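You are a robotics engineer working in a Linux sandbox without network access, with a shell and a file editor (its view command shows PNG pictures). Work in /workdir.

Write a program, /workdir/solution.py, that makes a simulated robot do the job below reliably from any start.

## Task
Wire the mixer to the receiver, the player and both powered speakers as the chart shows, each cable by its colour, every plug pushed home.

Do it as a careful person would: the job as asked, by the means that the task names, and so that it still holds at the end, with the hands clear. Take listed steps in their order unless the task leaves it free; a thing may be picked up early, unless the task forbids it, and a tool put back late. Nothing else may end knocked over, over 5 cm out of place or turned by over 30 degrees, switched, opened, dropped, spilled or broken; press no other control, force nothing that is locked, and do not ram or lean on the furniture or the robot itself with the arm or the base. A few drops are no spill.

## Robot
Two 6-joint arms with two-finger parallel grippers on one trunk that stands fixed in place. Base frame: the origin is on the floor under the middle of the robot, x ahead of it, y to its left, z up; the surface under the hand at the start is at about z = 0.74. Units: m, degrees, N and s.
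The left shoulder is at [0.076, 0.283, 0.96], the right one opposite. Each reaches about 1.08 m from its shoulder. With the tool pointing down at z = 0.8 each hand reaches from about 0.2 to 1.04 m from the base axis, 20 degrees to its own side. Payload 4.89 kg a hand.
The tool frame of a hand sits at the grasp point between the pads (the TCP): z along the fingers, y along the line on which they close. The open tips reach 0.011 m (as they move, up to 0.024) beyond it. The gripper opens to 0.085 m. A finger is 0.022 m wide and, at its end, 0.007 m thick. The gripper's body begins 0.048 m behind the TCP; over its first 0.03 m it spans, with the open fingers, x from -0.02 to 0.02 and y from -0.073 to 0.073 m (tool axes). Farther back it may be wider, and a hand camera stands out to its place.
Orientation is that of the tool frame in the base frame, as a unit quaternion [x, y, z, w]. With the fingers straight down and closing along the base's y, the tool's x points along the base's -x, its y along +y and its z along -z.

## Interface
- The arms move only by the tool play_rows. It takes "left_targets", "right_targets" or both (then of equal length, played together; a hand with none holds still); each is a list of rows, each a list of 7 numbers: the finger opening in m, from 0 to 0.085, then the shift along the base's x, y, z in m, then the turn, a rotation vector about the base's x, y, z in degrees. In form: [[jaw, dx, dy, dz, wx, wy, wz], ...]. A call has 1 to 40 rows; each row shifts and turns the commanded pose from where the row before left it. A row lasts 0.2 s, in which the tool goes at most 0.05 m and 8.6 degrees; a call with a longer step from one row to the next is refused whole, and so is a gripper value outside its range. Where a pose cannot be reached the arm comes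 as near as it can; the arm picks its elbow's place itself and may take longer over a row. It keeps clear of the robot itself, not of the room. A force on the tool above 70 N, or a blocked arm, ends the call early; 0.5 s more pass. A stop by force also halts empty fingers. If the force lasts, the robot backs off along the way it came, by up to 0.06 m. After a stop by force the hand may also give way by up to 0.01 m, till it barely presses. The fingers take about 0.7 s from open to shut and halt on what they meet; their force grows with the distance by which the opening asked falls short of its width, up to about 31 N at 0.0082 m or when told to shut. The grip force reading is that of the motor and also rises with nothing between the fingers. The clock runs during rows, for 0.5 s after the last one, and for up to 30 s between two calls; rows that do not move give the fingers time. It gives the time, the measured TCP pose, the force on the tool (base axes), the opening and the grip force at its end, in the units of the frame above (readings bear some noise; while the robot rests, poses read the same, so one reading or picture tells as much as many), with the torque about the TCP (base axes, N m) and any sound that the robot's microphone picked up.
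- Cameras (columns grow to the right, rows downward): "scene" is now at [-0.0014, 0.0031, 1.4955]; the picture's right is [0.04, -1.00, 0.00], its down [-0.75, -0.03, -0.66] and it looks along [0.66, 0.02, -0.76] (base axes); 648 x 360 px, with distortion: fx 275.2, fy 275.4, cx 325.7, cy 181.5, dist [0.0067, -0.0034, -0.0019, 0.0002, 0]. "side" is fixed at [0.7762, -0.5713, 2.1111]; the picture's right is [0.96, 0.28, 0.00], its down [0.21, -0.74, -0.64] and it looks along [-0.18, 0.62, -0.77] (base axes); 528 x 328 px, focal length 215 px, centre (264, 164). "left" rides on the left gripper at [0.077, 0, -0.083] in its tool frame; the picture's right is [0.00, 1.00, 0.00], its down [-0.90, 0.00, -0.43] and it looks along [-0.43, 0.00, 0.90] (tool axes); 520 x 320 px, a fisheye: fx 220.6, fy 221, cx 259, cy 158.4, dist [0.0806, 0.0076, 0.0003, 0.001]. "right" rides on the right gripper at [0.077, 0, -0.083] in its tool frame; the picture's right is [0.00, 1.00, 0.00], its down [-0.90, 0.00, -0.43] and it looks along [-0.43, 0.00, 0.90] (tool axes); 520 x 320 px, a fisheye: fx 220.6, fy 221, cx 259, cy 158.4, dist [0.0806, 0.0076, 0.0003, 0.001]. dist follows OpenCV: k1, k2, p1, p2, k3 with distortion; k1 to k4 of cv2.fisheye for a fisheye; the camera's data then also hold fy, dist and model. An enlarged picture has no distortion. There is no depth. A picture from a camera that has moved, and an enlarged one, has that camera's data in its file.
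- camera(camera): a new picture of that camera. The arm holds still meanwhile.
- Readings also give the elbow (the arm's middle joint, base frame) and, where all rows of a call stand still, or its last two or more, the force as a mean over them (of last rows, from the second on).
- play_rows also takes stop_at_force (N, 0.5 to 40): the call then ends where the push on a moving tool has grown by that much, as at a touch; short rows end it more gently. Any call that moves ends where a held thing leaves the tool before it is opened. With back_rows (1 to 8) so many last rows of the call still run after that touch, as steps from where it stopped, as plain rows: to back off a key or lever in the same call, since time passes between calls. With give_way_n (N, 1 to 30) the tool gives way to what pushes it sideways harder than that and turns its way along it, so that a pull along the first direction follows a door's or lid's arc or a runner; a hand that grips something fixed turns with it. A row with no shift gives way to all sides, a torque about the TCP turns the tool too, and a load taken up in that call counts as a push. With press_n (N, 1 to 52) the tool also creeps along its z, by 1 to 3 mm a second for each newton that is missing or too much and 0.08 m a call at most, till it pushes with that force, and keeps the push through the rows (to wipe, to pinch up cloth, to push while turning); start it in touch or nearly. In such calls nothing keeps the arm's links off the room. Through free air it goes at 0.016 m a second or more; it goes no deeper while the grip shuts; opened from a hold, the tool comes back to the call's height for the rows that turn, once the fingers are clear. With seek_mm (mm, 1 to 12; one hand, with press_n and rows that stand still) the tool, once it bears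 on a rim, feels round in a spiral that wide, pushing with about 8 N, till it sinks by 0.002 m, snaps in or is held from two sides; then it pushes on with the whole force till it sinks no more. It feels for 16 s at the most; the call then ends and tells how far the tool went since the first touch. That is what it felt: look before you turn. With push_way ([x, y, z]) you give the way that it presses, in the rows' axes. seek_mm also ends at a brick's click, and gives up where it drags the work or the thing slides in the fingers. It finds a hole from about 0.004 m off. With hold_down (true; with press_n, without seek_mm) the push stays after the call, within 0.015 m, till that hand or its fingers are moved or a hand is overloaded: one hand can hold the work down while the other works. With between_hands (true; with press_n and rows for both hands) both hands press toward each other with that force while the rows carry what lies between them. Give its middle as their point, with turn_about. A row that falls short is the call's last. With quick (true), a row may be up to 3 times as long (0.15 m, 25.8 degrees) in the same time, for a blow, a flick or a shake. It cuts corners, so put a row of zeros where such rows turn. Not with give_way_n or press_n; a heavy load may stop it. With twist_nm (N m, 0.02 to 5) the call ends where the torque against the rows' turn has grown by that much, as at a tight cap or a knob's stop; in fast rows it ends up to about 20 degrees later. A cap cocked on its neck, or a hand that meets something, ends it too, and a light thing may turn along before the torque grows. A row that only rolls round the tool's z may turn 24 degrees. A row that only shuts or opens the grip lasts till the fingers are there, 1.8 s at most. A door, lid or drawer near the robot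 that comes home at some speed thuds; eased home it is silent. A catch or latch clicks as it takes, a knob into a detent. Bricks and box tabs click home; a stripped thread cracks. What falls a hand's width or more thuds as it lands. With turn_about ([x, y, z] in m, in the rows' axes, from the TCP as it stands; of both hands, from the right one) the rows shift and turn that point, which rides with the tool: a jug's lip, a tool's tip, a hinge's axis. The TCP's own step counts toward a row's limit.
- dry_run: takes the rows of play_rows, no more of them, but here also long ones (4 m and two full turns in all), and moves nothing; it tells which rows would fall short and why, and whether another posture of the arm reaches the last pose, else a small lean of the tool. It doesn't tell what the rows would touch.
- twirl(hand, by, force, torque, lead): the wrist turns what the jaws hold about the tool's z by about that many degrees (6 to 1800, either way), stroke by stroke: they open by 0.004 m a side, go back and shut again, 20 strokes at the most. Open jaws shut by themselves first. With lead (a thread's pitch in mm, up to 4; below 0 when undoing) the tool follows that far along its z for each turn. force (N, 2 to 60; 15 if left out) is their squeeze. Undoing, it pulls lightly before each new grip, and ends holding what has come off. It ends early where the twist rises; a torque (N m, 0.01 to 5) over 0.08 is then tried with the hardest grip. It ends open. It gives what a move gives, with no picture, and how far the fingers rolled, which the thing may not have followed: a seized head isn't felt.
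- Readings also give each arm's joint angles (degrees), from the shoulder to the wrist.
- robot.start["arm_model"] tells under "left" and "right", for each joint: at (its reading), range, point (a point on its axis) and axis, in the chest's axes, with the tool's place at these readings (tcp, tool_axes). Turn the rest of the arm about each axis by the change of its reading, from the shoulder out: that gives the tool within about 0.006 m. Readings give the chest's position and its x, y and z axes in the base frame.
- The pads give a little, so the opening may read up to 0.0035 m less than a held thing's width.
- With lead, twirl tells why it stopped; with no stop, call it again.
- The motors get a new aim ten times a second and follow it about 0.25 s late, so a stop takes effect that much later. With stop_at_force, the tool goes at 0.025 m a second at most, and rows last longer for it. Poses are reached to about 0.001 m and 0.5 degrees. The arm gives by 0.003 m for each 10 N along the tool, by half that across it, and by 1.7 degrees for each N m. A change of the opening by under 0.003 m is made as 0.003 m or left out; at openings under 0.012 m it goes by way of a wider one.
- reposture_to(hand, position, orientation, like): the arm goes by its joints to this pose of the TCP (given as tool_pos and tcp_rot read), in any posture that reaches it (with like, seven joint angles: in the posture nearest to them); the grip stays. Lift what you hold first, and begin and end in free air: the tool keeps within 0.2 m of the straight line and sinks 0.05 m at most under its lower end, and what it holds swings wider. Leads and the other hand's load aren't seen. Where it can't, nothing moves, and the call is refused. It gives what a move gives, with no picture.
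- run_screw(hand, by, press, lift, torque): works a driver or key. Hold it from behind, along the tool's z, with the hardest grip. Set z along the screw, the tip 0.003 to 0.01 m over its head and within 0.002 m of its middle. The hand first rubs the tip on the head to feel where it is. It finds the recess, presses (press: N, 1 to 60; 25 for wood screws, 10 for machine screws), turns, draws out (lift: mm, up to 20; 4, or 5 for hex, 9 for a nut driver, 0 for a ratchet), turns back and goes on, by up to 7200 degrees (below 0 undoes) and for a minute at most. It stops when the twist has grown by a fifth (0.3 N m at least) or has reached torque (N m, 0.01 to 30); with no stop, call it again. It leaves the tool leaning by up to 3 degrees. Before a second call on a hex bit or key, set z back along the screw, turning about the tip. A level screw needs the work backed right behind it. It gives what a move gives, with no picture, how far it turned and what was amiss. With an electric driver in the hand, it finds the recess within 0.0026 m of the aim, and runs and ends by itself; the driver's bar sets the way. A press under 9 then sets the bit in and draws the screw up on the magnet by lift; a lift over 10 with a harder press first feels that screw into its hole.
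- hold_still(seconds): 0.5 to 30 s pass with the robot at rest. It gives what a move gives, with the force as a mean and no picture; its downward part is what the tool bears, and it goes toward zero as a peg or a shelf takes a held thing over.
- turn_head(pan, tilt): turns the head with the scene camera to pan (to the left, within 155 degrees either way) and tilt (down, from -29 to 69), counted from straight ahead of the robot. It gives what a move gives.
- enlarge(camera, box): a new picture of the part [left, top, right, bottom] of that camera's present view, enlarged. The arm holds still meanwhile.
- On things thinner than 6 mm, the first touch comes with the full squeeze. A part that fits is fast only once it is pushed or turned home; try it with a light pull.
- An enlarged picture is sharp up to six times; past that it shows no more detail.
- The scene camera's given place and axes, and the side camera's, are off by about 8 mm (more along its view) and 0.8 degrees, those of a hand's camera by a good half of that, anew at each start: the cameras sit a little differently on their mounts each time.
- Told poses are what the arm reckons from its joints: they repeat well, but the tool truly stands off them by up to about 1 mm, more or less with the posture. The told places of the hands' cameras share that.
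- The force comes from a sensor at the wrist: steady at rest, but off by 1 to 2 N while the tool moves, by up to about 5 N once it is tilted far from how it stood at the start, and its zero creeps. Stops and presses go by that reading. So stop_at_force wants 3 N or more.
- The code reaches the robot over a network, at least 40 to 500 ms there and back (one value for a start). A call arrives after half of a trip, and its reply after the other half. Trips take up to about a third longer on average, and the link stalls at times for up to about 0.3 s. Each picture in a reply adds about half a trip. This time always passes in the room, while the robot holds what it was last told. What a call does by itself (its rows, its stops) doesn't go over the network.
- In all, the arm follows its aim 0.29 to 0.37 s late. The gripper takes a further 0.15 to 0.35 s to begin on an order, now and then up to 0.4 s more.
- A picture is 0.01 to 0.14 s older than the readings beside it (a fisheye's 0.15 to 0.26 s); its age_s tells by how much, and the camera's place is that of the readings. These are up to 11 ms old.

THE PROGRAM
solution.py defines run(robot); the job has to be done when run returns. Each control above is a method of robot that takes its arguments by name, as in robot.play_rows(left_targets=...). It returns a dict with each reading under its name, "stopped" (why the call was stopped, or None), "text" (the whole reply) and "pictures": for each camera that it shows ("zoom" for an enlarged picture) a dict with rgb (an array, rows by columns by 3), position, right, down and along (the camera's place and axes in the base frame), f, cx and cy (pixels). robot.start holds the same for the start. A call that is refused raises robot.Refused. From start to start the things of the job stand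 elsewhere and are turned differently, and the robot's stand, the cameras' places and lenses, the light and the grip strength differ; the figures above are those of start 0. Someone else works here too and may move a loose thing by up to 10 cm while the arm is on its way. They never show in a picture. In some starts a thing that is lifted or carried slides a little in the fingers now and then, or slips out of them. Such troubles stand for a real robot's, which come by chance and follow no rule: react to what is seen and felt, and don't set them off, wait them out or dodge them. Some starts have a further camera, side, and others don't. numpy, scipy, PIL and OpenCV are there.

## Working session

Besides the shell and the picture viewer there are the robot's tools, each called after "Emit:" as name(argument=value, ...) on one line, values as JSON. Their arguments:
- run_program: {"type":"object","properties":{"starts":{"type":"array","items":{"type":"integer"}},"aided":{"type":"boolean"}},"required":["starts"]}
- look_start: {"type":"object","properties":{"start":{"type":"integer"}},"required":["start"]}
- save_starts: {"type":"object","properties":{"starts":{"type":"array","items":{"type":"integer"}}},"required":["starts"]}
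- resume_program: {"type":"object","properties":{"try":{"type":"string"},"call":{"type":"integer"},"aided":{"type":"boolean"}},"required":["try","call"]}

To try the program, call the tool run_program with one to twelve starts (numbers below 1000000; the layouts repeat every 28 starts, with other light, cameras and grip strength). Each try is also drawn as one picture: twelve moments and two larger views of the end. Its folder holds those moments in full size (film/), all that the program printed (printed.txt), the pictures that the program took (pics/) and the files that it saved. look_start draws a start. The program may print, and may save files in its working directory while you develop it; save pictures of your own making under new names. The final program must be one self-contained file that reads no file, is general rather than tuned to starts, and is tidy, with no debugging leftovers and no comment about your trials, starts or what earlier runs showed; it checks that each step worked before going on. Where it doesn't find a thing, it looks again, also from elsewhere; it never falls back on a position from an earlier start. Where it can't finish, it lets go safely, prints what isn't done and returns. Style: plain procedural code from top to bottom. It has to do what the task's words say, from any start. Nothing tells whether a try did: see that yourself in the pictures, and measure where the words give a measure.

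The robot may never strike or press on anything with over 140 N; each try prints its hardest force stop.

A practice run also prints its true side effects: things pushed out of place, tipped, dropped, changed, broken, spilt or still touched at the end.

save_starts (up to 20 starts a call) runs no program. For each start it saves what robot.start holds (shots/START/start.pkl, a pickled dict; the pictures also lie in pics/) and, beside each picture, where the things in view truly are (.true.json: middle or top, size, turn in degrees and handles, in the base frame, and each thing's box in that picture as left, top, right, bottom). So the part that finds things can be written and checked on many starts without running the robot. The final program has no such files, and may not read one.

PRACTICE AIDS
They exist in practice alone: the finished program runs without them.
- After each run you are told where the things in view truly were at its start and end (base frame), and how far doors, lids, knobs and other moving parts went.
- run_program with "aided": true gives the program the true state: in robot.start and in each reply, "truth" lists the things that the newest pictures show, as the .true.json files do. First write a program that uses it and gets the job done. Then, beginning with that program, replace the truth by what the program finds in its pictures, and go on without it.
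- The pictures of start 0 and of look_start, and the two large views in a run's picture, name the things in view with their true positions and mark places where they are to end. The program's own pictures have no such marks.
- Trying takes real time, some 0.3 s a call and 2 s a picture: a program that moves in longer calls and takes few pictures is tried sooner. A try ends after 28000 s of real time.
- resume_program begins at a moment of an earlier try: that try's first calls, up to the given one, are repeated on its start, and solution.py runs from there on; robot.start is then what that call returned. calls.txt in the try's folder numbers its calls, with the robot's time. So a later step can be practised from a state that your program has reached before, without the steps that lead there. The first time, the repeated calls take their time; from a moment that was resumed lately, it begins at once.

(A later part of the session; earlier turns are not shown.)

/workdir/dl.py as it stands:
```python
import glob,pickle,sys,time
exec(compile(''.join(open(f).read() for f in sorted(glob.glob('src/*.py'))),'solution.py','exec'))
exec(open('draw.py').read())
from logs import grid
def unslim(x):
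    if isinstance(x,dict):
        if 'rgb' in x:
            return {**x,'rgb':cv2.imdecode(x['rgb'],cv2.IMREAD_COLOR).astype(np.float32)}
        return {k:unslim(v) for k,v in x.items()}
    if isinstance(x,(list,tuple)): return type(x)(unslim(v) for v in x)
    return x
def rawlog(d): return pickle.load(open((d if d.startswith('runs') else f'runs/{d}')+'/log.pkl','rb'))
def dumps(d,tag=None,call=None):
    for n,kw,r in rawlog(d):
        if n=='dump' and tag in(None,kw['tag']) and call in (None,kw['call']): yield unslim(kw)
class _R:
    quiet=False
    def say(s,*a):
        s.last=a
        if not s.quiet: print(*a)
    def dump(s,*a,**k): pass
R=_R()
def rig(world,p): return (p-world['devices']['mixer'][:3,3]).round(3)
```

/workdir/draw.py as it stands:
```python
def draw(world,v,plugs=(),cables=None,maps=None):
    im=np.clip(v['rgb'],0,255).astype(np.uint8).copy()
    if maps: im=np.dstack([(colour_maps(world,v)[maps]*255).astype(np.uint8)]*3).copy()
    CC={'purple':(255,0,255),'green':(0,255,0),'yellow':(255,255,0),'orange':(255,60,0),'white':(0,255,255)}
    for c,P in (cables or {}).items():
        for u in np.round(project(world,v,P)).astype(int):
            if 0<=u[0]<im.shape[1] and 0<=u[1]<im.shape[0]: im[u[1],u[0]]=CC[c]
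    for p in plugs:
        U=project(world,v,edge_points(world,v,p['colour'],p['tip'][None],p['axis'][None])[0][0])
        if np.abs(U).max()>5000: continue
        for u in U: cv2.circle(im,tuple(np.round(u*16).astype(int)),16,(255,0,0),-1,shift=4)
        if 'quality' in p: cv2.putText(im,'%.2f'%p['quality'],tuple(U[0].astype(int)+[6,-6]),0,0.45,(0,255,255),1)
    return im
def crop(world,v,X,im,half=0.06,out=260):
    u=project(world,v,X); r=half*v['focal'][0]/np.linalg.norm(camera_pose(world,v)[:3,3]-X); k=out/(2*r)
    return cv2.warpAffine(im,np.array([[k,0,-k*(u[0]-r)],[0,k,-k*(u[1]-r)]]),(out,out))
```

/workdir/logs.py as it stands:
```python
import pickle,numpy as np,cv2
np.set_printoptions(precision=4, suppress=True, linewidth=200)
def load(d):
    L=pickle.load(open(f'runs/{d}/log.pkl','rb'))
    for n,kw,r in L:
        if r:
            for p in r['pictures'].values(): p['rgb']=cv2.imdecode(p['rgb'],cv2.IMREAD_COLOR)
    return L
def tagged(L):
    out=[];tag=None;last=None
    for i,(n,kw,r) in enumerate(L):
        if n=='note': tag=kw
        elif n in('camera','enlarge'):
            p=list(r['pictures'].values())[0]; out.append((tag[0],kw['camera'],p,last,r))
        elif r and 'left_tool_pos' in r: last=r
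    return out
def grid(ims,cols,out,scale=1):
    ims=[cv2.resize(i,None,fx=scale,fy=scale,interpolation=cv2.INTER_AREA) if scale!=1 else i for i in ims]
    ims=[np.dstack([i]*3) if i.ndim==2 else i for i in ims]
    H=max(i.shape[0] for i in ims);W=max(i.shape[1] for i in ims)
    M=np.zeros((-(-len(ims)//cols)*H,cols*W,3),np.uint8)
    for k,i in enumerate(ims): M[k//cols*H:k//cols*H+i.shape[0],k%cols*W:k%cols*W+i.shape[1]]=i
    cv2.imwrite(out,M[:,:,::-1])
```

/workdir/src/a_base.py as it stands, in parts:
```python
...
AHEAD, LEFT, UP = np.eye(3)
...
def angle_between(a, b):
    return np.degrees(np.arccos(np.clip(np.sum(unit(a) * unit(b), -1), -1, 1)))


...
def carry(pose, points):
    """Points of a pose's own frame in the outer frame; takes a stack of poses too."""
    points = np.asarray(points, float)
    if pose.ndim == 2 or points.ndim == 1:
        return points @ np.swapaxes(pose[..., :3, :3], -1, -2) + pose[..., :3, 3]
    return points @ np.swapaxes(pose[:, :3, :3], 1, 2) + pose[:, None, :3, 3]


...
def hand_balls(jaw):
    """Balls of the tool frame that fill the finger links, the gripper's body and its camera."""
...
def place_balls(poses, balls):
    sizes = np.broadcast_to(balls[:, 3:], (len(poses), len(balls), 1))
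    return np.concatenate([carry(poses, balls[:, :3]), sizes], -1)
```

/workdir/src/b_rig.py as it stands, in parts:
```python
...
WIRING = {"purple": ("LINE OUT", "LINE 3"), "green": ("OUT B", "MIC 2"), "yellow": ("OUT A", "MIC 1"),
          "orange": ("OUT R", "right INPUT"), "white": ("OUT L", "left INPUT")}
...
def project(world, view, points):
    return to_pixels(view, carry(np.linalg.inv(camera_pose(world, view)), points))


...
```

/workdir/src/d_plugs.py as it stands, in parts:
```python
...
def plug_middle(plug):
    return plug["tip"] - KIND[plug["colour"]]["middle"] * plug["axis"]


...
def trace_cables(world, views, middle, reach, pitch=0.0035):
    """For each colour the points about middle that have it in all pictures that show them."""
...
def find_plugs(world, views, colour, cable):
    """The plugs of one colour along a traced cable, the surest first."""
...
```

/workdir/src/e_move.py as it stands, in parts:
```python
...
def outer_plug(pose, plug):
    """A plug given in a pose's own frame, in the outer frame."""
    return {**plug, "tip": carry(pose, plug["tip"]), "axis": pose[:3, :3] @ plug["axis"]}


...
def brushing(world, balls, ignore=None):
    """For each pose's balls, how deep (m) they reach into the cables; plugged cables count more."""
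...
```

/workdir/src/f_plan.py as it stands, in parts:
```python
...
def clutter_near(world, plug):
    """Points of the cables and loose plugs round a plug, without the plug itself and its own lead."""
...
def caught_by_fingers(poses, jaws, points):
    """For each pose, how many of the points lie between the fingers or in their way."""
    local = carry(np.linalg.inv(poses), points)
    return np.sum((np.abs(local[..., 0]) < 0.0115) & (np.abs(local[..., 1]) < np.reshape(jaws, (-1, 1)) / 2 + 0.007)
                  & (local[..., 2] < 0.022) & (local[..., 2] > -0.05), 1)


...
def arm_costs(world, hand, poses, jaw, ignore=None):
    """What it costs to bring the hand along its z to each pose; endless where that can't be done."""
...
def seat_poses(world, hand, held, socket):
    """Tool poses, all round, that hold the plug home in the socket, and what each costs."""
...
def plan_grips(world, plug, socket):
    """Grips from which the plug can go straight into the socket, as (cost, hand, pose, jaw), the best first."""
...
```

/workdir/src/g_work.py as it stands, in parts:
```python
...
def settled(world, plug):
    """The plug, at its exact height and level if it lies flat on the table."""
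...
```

```bash
cd /workdir && cat >> dl.py <<'E'
def world9(s):
    D=list(dumps(f'009_start{s}','survey')); w=D[-1]['world']; w['plugs']={}
    for d in D:
        C=trace_cables(w,d['views'],d['mid'],0.24)
        for c in C:
            w['cables'][c]=np.concatenate([w['cables'].get(c,C[c][:0]),C[c]])
            w['plugs'][c]=w['plugs'].get(c,[])+[{**settled(w,p),'views':d['views']} for p in find_plugs(w,d['views'],c,C[c])]
    return w,D
E
cat > t11.py <<'E'
exec(open('dl.py').read()); ims=[]
for s in (3,4):
    w,D=world9(s)
    for c in WIRING:
        for p in w['plugs'][c]:
            P=plan_grips(w,p,WIRING[c][1]); v=p['views'][0]
            pts=clutter_near(w,p); im=draw(w,v,[p],{'white':pts})
            if P:
                cost,h,pose,jaw=P[0]; held=outer_plug(np.linalg.inv(pose),p)
                print(s,c,round(cost,1),'lean',angle_between(held['axis'],UP).round(),'jaw',jaw,'caught',caught_by_fingers(pose[None],jaw,pts),'arm',arm_costs(w,h,pose[None],jaw),'brush',brushing(w,place_balls(pose[None],hand_balls(jaw))),'seat',seat_poses(w,h,held,WIRING[c][1])[1].min().round(1),'z',carry(pose,[-.011,0,.0235])[2].round(4),plug_middle(p)[2].round(4),p['axis'][2].round(3))
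                for sy in(1,-1):
                    U=project(w,v,carry(pose,[(x,sy*y,0.023) for x,y in((-.011,jaw/2),(.011,jaw/2),(.011,jaw/2+.007),(-.011,jaw/2+.007))]))
                    cv2.polylines(im,[U.round().astype(np.int32)],True,(0,0,0))
            ims.append(crop(w,v,plug_middle(p),im))
grid(ims,7,'v/m1.png')
E
python3 t11.py
```

```text
3 purple 17.9 lean 66.0 jaw 0.027 caught [70] arm [1.5256] brush [0.0106] seat 1.2 z 0.7416 0.7474 0.0
3 purple 7.5 lean 46.0 jaw 0.027 caught [15] arm [1.5769] brush [0.0117] seat 0.6 z 0.7408 0.7474 0.0
3 green 23.4 lean 66.0 jaw 0.025 caught [90] arm [1.6718] brush [0.0211] seat 0.9 z 0.7455 0.7499 0.0
3 yellow 7.5 lean 46.0 jaw 0.032 caught [8] arm [3.7527] brush [0.0384] seat 0.4 z 0.7411 0.7499 0.0
3 yellow 13.9 lean 36.0 jaw 0.032 caught [48] arm [3.7297] brush [0.0398] seat 0.4 z 0.741 0.7499 0.0
3 orange 4.6 lean 36.0 jaw 0.032 caught [3] arm [0.3737] brush [0.0023] seat 0.9 z 0.741 0.7499 0.0
3 orange 5.0 lean 46.0 jaw 0.032 caught [6] arm [0.7408] brush [0.0092] seat 1.1 z 0.7411 0.7499 0.0
3 white 5.2 lean 46.0 jaw 0.032 caught [11] arm [0.1144] brush [0.] seat 1.5 z 0.7408 0.7497 -0.08
3 white 5.5 lean 46.0 jaw 0.032 caught [7] arm [0.7706] brush [0.0107] seat 1.4 z 0.7411 0.7499 0.0
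4 purple 7.4 lean 46.0 jaw 0.027 caught [20] arm [0.5217] brush [0.] seat 0.5 z 0.7405 0.7472 0.0
4 purple 6.1 lean 46.0 jaw 0.027 caught [9] arm [0.8138] brush [0.0049] seat 0.5 z 0.7405 0.7472 0.0
4 green 16.6 lean 36.0 jaw 0.025 caught [32] arm [3.6055] brush [0.0233] seat 3.5 z 0.743 0.7497 0.0
4 yellow 6.7 lean 46.0 jaw 0.032 caught [7] arm [0.8972] brush [0.0097] seat 2.5 z 0.7409 0.7497 0.0
4 yellow 7.9 lean 46.0 jaw 0.032 caught [6] arm [2.2855] brush [0.0267] seat 2.5 z 0.7409 0.7497 0.0
4 orange 12.6 lean 66.0 jaw 0.032 caught [27] arm [inf] brush [0.0082] seat 1.8 z 0.7431 0.7497 0.0
4 white 3.2 lean 46.0 jaw 0.032 caught [0] arm [1.0709] brush [0.] seat 1.0 z 0.8138 0.83 0.469
4 white 11.2 lean 46.0 jaw 0.025 caught [29] arm [3.5647] brush [0.0266] seat 0.8 z 0.7434 0.7508 -0.17
4 white 7.7 lean 46.0 jaw 0.032 caught [15] arm [1.5626] brush [0.0062] seat 0.8 z 0.7435 0.7494 -0.101
```

View /workdir/v/m1.png

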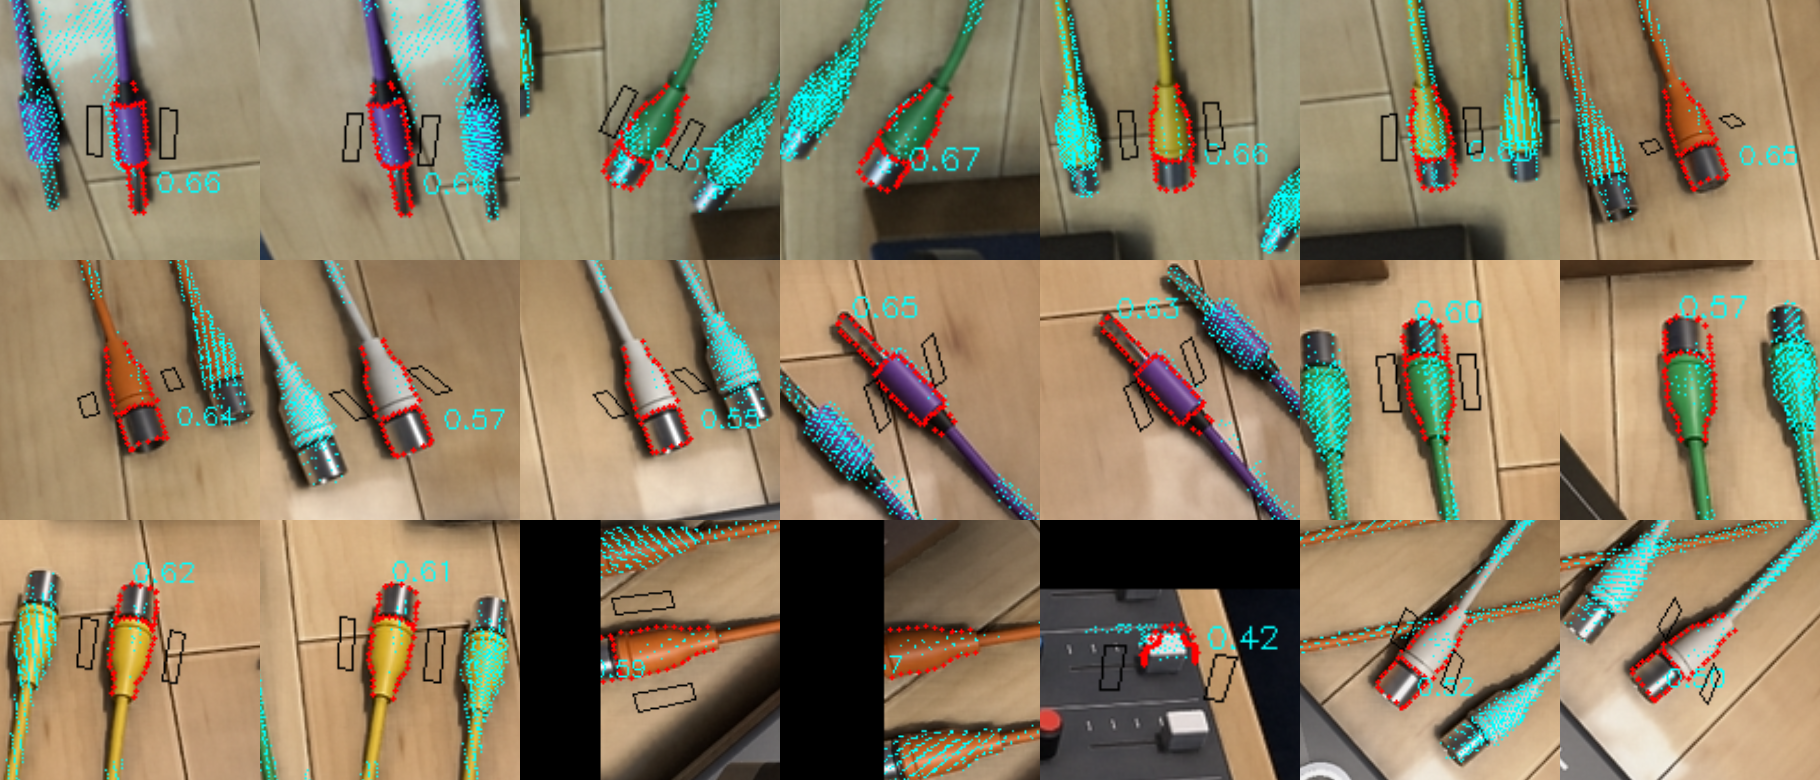

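```bash
cd /workdir && ls && wc -l src/*.py rec.py dl.py && cat src/a_base.py src/b_rig.py
```

```text
build.sh
dev.py
dl.py
draw.py
lib0.py
logs.py
mont.py
pics
rec.py
runs
shots
solution.py
src
start0
t1.py
t10.py
t11.py
t2.py
t3.py
t4.py
t5.py
t6.py
t7.py
t8.py
t9.py
t_ik.py
t_rig.py
v
w8.py
x_collect.py
x_survey.py
  173 src/a_base.py
  176 src/b_rig.py
   71 src/c_room.py
  225 src/d_plugs.py
  259 src/e_move.py
  160 src/f_plan.py
  332 src/g_work.py
   41 rec.py
   31 dl.py
 1468 total
"""Wires the mixer to the receiver, the player and both speakers."""
import itertools
import re

import cv2
import numpy as np
from scipy import ndimage
from scipy.optimize import least_squares
from scipy.spatial import cKDTree
from scipy.spatial.transform import Rotation

HANDS = ("left", "right")
SIDE = {"left": 1.0, "right": -1.0}
OTHER = {"left": "right", "right": "left"}
AHEAD, LEFT, UP = np.eye(3)
TABLE_Z = 0.74


# ---------------------------------------------------------------- geometry

def unit(v):
    v = np.asarray(v, float)
    return v / np.maximum(np.linalg.norm(v, axis=-1, keepdims=True), 1e-12)


def across(v, axis):
    """The direction of what is left of v at right angles to axis."""
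    v = np.asarray(v, float)
    return unit(v - np.sum(v * axis, -1, keepdims=True) * axis)


def turn(axis, degrees):
    return Rotation.from_rotvec(unit(axis) * np.radians(degrees)).as_matrix()


def angle_between(a, b):
    return np.degrees(np.arccos(np.clip(np.sum(unit(a) * unit(b), -1), -1, 1)))


def make_pose(place, axes=np.eye(3)):
    pose = np.eye(4)
    pose[:3, :3] = axes
    pose[:3, 3] = place
    return pose


def shifted(pose, by):
    pose = np.array(pose)
    pose[..., :3, 3] += by
    return pose


def carry(pose, points):
    """Points of a pose's own frame in the outer frame; takes a stack of poses too."""
    points = np.asarray(points, float)
    if pose.ndim == 2 or points.ndim == 1:
        return points @ np.swapaxes(pose[..., :3, :3], -1, -2) + pose[..., :3, 3]
    return points @ np.swapaxes(pose[:, :3, :3], 1, 2) + pose[:, None, :3, 3]


def step_between(a, b):
    """Shift (m) and rotation vector (degrees) that lead from pose a to pose b."""
    rotation = Rotation.from_matrix(b[:3, :3] @ a[:3, :3].T)
    return b[:3, 3] - a[:3, 3], np.degrees(rotation.as_rotvec())


def nudged(pose, change):
    """The pose shifted by change[:3] and turned about its origin by change[3:] (radians)."""
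    return make_pose(pose[:3, 3] + change[:3], Rotation.from_rotvec(change[3:]).as_matrix() @ pose[:3, :3])


def side_axes(axis):
    """Two directions at right angles to axis, the first as near to up as can be."""
    first = across(np.where(np.abs(axis[..., 2:]) > 0.98, -AHEAD, UP), axis)
    return first, np.cross(axis, first)


# ---------------------------------------------------------------- the arms

JOINTS = [0, 1, 3, 4, 5, 6]
CAMERA_MOUNT = make_pose([0.077, 0, -0.083], turn(LEFT, -25.4) @ turn(UP, 90))


def read_arm(start, hand):
    """Link lengths and joint ranges from the arm model."""
    model = start["arm_model"][hand]
    point, axis = np.array(model["point"]), np.array(model["axis"])
    tool_z = np.array(model["tool_axes"])[2]
    return {"base": point[0] + start["chest position"],
            "upper": np.linalg.norm(point[3] - point[0]),
            "fore": np.linalg.norm(point[4] - point[3]),
            "shoulder_offset": (point[1] - point[0]) @ axis[1],
            "offset": (point[5] - point[0]) @ axis[1],
            "wrist": abs((point[6] - point[5]) @ axis[5]),
            "tool": (model["tcp"] - point[5]) @ tool_z,
            "sense": -SIDE[hand],
            "range": np.array(model["range"])[JOINTS]}


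def solve_arm(arm, poses):
    """Joint angles, degrees left to the nearest joint limit and link balls for a stack of tool poses."""
    x, z = poses[:, :3, 0], poses[:, :3, 2]
    head = poses[:, :3, 3] - arm["tool"] * z
    out = head - arm["base"]
    radius = np.maximum(np.hypot(out[:, 0], out[:, 1]), 0.15)
    heading = np.arctan2(out[:, 1], out[:, 0]) - np.arcsin(arm["offset"] / radius)
    u = np.stack([np.cos(heading), np.sin(heading), 0 * heading], 1)
    n = np.cross(UP, u)
    swing = np.arcsin(np.clip(-arm["sense"] * np.sum(z * n, 1), -1, 1))
    pitch = np.arctan2(-np.sum(z * u, 1), -z[:, 2])
    link = np.cos(pitch)[:, None] * u - np.sin(pitch)[:, None] * UP
    middle = head - arm["wrist"] * link
    wrist = middle - arm["offset"] * n
    far, high = np.sum((wrist - arm["base"]) * u, 1), wrist[:, 2] - arm["base"][2]
    a, b = arm["upper"], arm["fore"]
    bend = np.arccos(np.clip((far ** 2 + high ** 2 - a * a - b * b) / (2 * a * b), -1, 1))
    lift = np.arctan2(far, high) - np.arctan2(b * np.sin(bend), a + b * np.cos(bend))
    roll = np.arctan2(arm["sense"] * np.sum(np.cross(-link, x) * z, 1), np.sum(-link * x, 1))
    angles = np.degrees(np.stack([arm["sense"] * heading, lift, bend, lift + bend - pitch,
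                                  swing + np.pi / 2, roll], 1))
    low = np.maximum(arm["range"][:, 0], [-180, -180, 16, -180, 14, -180])
    spare = np.minimum(angles - low, arm["range"][:, 1] - angles).min(1)
    elbow = arm["base"] + a * (np.sin(lift)[:, None] * u + np.cos(lift)[:, None] * UP)
    beside = arm["shoulder_offset"] * n
    balls = []
    for start, end, count, size in ((head, middle - 0.02 * link, 4, 0.044),
                                    (middle, wrist - 0.2 * arm["offset"] * n, 5, 0.044),
                                    (wrist, elbow, 8, 0.05),
                                    (elbow, elbow + 1.1 * beside, 3, 0.07),
                                    (elbow + beside, arm["base"] + beside, 6, 0.065)):
        for share in np.linspace(0, 1, count)[1:]:
            balls.append(np.c_[start + share * (end - start), np.full(len(poses), size)])
    return angles, spare, np.stack(balls, 1)


def tool_axes(arm, angles):
    """The tool's orientation at these joint angles."""
    heading, lift, bend, wrist, swing, roll = angles
    return (turn(UP, arm["sense"] * heading) @ turn(LEFT, lift + bend - wrist)
            @ turn(AHEAD, arm["sense"] * (90 - swing)) @ turn(LEFT, 180) @ turn(UP, arm["sense"] * roll))


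def tip_reach(jaw):
    """How far the finger tips stand beyond the TCP at this opening."""
    return np.sqrt(0.057 ** 2 - (jaw / 2 - 0.00625) ** 2) - 0.033


def finger_balls(jaw):
    """Balls (x, y, z, radius) of the tool frame that fill the two fingers."""
    tip, half = tip_reach(jaw), jaw / 2
    quarter = [(0.0105, half + 0.0005, tip - 0.0005, 0.0005), (0.0105, half + 0.0065, tip - 0.0005, 0.0005),
               (0.004, half + 0.0035, tip - 0.0035, 0.0035)]
    quarter += [(0.0045, half + 0.0068, tip - back, 0.0068) for back in (0.012, 0.022, 0.032)]
    return np.concatenate([np.array(quarter) * [sx, sy, 1, 1] for sx in (1, -1) for sy in (1, -1)])


def hand_balls(jaw):
    """Balls of the tool frame that fill the finger links, the gripper's body and its camera."""
    tip, half = tip_reach(jaw), jaw / 2
    quarter = [(0.007, half + 0.008, tip - 0.045, 0.01), (0.006, half + 0.024, tip - 0.049, 0.009),
               (0.007, half / 2 + 0.04, tip - 0.07, 0.01), (0.007, 0.058, tip - 0.091, 0.01),
               (0.009, half / 2 + 0.011, tip - 0.067, 0.012), (0.0, 0.024, -0.08, 0.022)]
    halves = [(0.08, 0.006, -0.093, 0.01), (0.088, 0.006, -0.103, 0.01), (0.078, 0.004, -0.107, 0.014),
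              (0.054, 0.0, -0.115, 0.01), (-0.045, 0.01, -0.094, 0.012), (-0.043, 0.008, -0.112, 0.015)]
    balls = [np.array(quarter) * [sx, sy, 1, 1] for sx in (1, -1) for sy in (1, -1)]
    balls += [np.array(halves) * [1, sy, 1, 1] for sy in (1, -1)]
    balls.append([(0, 0, z, 0.042) for z in (-0.125, -0.16, -0.195, -0.23, -0.26)])
    return np.unique(np.concatenate(balls), axis=0)


def place_balls(poses, balls):
    sizes = np.broadcast_to(balls[:, 3:], (len(poses), len(balls), 1))
    return np.concatenate([carry(poses, balls[:, :3]), sizes], -1)


# ---------------------------------------------------------------- the equipment

# What the chart shows: for each cable its output socket and its input socket.
WIRING = {"purple": ("LINE OUT", "LINE 3"), "green": ("OUT B", "MIC 2"), "yellow": ("OUT A", "MIC 1"),
          "orange": ("OUT R", "right INPUT"), "white": ("OUT L", "left INPUT")}

MIXER_HEIGHT = 0.049

# Round marks as inner radius, outer radius and radius of the dark ground about the bright ring.
RINGS = {"xlr": (0.0088, 0.0112, 0.0135), "jack": (0.0037, 0.007, 0.01), "hole": (0.0037, 0.007, 0.0065),
         "knob": (0.0, 0.0055, 0.008), "dial": (0.0, 0.0095, 0.013)}

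# Each device: where to look for it from the mixer, the way its panel faces, its marks and its boxes.
SPEAKER_BOXES = [((0.001, -0.125, -0.105), (0.2, 0.065, 0.3)), ((-0.024, -0.016, 0.068), (0.0, 0.016, 0.1)),
                 ((-0.012, -0.072, 0.068), (0.0, -0.048, 0.1))]
DEVICES = {
    "mixer": {"near": (0, 0, 0), "faces": UP,
              "marks": {"MIC 1": ("xlr", (0, 0.1, 0)), "MIC 2": ("xlr", (0, 0.06, 0)),
                        "LINE 3": ("jack", (0, 0.02, -0.0023)), "LINE 4": ("jack", (0, -0.02, -0.0023)),
                        "OUT L": ("xlr", (0, -0.06, 0)), "OUT R": ("xlr", (0, -0.1, 0)),
                        **{f"knob {k}": ("knob", (-0.05, 0.1 - 0.04 * k, 0.01)) for k in range(6)}},
              "boxes": [((-0.123, -0.122, -0.05), (0.041, 0.122, -0.003)),
                        ((-0.013, -0.113, -0.01), (0.013, 0.113, -0.001))]},
    "receiver": {"near": (0.145, -0.003, 0.01), "faces": -AHEAD,
                 "marks": {"OUT A": ("xlr", (0, 0.05, 0)), "OUT B": ("xlr", (0, 0, 0))},
                 "boxes": [((0.001, -0.121, -0.06), (0.14, 0.079, 0.035)), ((0.105, -0.121, 0), (0.14, 0.079, 0.2))]},
    "player": {"near": (0.147, -0.083, 0.063), "faces": -AHEAD,
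               "marks": {"LINE OUT": ("hole", (0, 0, 0)), "PHONES": ("hole", (0, 0.042, 0))},
               "boxes": [((0.001, -0.028, -0.02), (0.1, 0.138, 0.026))]},
    "left speaker": {"near": (0.2, 0.325, 0.056), "faces": -AHEAD, "boxes": SPEAKER_BOXES,
                     "marks": {"left INPUT": ("xlr", (0, 0, 0)), "left LINK": ("xlr", (0, -0.06, 0))}},
    "right speaker": {"near": (0.2, -0.325, 0.056), "faces": -AHEAD, "boxes": SPEAKER_BOXES,
                      "marks": {"right INPUT": ("xlr", (0, 0, 0)), "right LINK": ("xlr", (0, -0.06, 0))}},
}
MIXER_CONTROLS = np.array([(x, 0.1 - 0.04 * k, 0.003) for x in (-0.05, -0.1, -0.109) for k in range(6)])
HOME_OF = {mark: name for name, device in DEVICES.items() for mark in device["marks"]}


def device_pose(world, name):
    """Where the device was seen, or else where to look for it."""
    if name in world["devices"]:
        return world["devices"][name]
    return world["devices"]["mixer"] @ make_pose(DEVICES[name]["near"])


def socket_of(world, name):
    """The middle of a socket's mouth and the way into it."""
    device, pose = DEVICES[HOME_OF[name]], device_pose(world, HOME_OF[name])
    return carry(pose, device["marks"][name][1]), -pose[:3, :3] @ device["faces"]


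# ---------------------------------------------------------------- pictures

def read_view(picture, hand, tool):
    """A hand camera's picture with its lens data and the tool pose that it was taken from."""
    return {"rgb": np.asarray(picture["rgb"], np.float32), "hand": hand, "tool": tool,
            "focal": np.array([picture["f"], picture.get("fy", picture["f"])]),
            "centre": np.array([picture["cx"], picture["cy"]]) - 0.5,
            "fisheye": picture["dist"] if picture.get("model") == "fisheye" else None}


def camera_pose(world, view):
    return view["tool"] @ world["mount"][view["hand"]]


def to_pixels(view, local):
    """Pixel places of points given in the camera's frame."""
    if view["fisheye"] is None:
        scale = 1 / np.maximum(local[..., 2], 1e-6)
    else:
        radius = np.hypot(local[..., 0], local[..., 1]) + 1e-9
        angle = np.arctan2(radius, local[..., 2])
        scale = angle * np.polyval([*view["fisheye"][::-1], 1], angle ** 2) / radius
    return view["centre"] + view["focal"] * local[..., :2] * scale[..., None]


def project(world, view, points):
    return to_pixels(view, carry(np.linalg.inv(camera_pose(world, view)), points))


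def sample(image, pixels):
    """The image's values at a two-dimensional array of pixel places; zero outside it."""
    return cv2.remap(image, np.clip(pixels, -9, 9999).astype(np.float32), None, cv2.INTER_LINEAR)


def plane_grid(middle, first, second, half, pitch):
    """A square of points; the rows run along first, the columns along second."""
    steps = np.arange(-round(half / pitch), round(half / pitch) + 1) * pitch
    return middle + steps[:, None, None] * first + steps[None, :, None] * second


def ring_template(kind, pitch):
    inner, outer, ground = RINGS[kind]
    radius = np.linalg.norm(plane_grid(0, AHEAD, LEFT, ground, pitch), axis=-1)
    bright = np.clip((outer - radius) / pitch / 2 + 0.5, 0, 1)
    if inner:
        bright *= np.clip((radius - inner) / pitch / 2 + 0.5, 0, 1)
    return bright.astype(np.float32), ((radius <= ground) & (radius >= inner - 0.003)).astype(np.float32)


def peak_of(score):
    """Row and column of the highest value, to a fraction of a cell."""
    row, column = np.unravel_index(np.argmax(score), score.shape)
    rows, columns = np.indices(score.shape)
    weight = np.maximum(score - 0.85 * score.max(), 0) * (np.hypot(rows - row, columns - column) < 4) + 1e-12
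    return np.array([np.average(rows, weights=weight), np.average(columns, weights=weight)])


def find_marks(world, view, name, reach):
    """Sightings (device, mark, view, ray) of a device's marks within reach of where they are expected."""
    device, pose, pitch = DEVICES[name], device_pose(world, name), 0.0005
    first, second = side_axes(pose[:3, :3] @ device["faces"])
    bright = np.sqrt(view["rgb"].max(-1))
    scores = {}
    for mark, (kind, place) in device["marks"].items():
        template, mask = ring_template(kind, pitch)
        half = (round(reach / pitch) + len(template) // 2) * pitch
        patch = sample(bright, project(world, view, plane_grid(carry(pose, place), first, second, half, pitch)))
        score = cv2.matchTemplate(patch, template, cv2.TM_CCOEFF_NORMED, mask=mask)
        scores[mark] = np.where(np.abs(score) <= 1, score, 0).astype(np.float32)
    spread = 2 * round(reach / pitch / 5) + 5
    together = sum(cv2.dilate(score, np.ones((spread, spread))) + 0.1 * score for score in scores.values())
    row, column = np.unravel_index(np.argmax(together), together.shape)
    rows, columns = np.indices(together.shape)
    sightings = []
    for mark, score in scores.items():
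        score = score * (np.hypot(rows - row, columns - column) < spread)
        if score.max() > (0.62 if device["marks"][mark][0] == "xlr" else 0.8):
            a, b = (peak_of(score) - len(score) // 2) * pitch
            point = carry(pose, device["marks"][mark][1]) + a * first + b * second
            sightings.append((name, mark, view, unit(carry(np.linalg.inv(camera_pose(world, view)), point))))
    return sightings if len(sightings) >= max(2, len(scores) // 2) else []


def adjust(world, sightings):
    """Fits the cameras' mounts and the devices' places to all sightings; returns the usual miss in m."""
    names = sorted({sighting[0] for sighting in sightings})
    poses = [device_pose(world, name) for name in names]
    device = [names.index(name) for name, _, _, _ in sightings]
    camera = [HANDS.index(view["hand"]) for _, _, view, _ in sightings]
    places = np.array([[*DEVICES[name]["marks"][mark][1], 1] for name, mark, _, _ in sightings])
    tools = np.array([view["tool"] for _, _, view, _ in sightings])
    rays = np.array([ray for _, _, _, ray in sightings])
    doubt = np.array([0.005, 0.005, 0.008, 0.008, 0.008, 0.008] * 2 + [0.05, 0.05, 0.05, 0.02] * len(names))

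    def unpack(x):
        x = x * doubt
        mounts = [CAMERA_MOUNT @ nudged(np.eye(4), change) for change in x[:12].reshape(2, 6)]
        devices = [nudged(pose, np.r_[c[:3], 0, 0, c[3]]) for pose, c in zip(poses, x[12:].reshape(-1, 4))]
        return np.array(mounts), np.array(devices)

    def misses(x):
        mounts, devices = unpack(x)
        local = np.linalg.inv(tools @ mounts[camera]) @ devices[device] @ places[:, :, None]
        return np.cross(local[:, :3, 0], rays)

    best = least_squares(lambda x: np.r_[misses(x).ravel() / 0.0005, x], np.zeros(len(doubt)), loss="soft_l1").x
    mounts, devices = unpack(best)
    world["mount"] = dict(zip(HANDS, mounts))
    world["devices"].update(zip(names, devices))
    return np.median(np.linalg.norm(misses(best), axis=1))


def balance_colours(world, sightings):
    """Sets each camera's colour gains so that the mixer's white knobs and jack rings come out grey."""
    for hand in HANDS:
        whites = []
        for name, mark, view, _ in sightings:
            if view["hand"] == hand and mark in ("knob 4", "knob 5", "LINE 3", "LINE 4"):
                grid = plane_grid(socket_of(world, mark)[0], AHEAD, LEFT, 0.005, 0.0005)
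                pixels = sample(view["rgb"], project(world, view, grid)).reshape(-1, 3)
                pixels = pixels[pixels.sum(1) >= np.median(pixels.sum(1))]
                whites.append(pixels[pixels.max(1) <= max(245, pixels.max(1).min())].mean(0))
        world["gains"][hand] = 1 / np.median([white / white.mean() for white in whites], 0)
```

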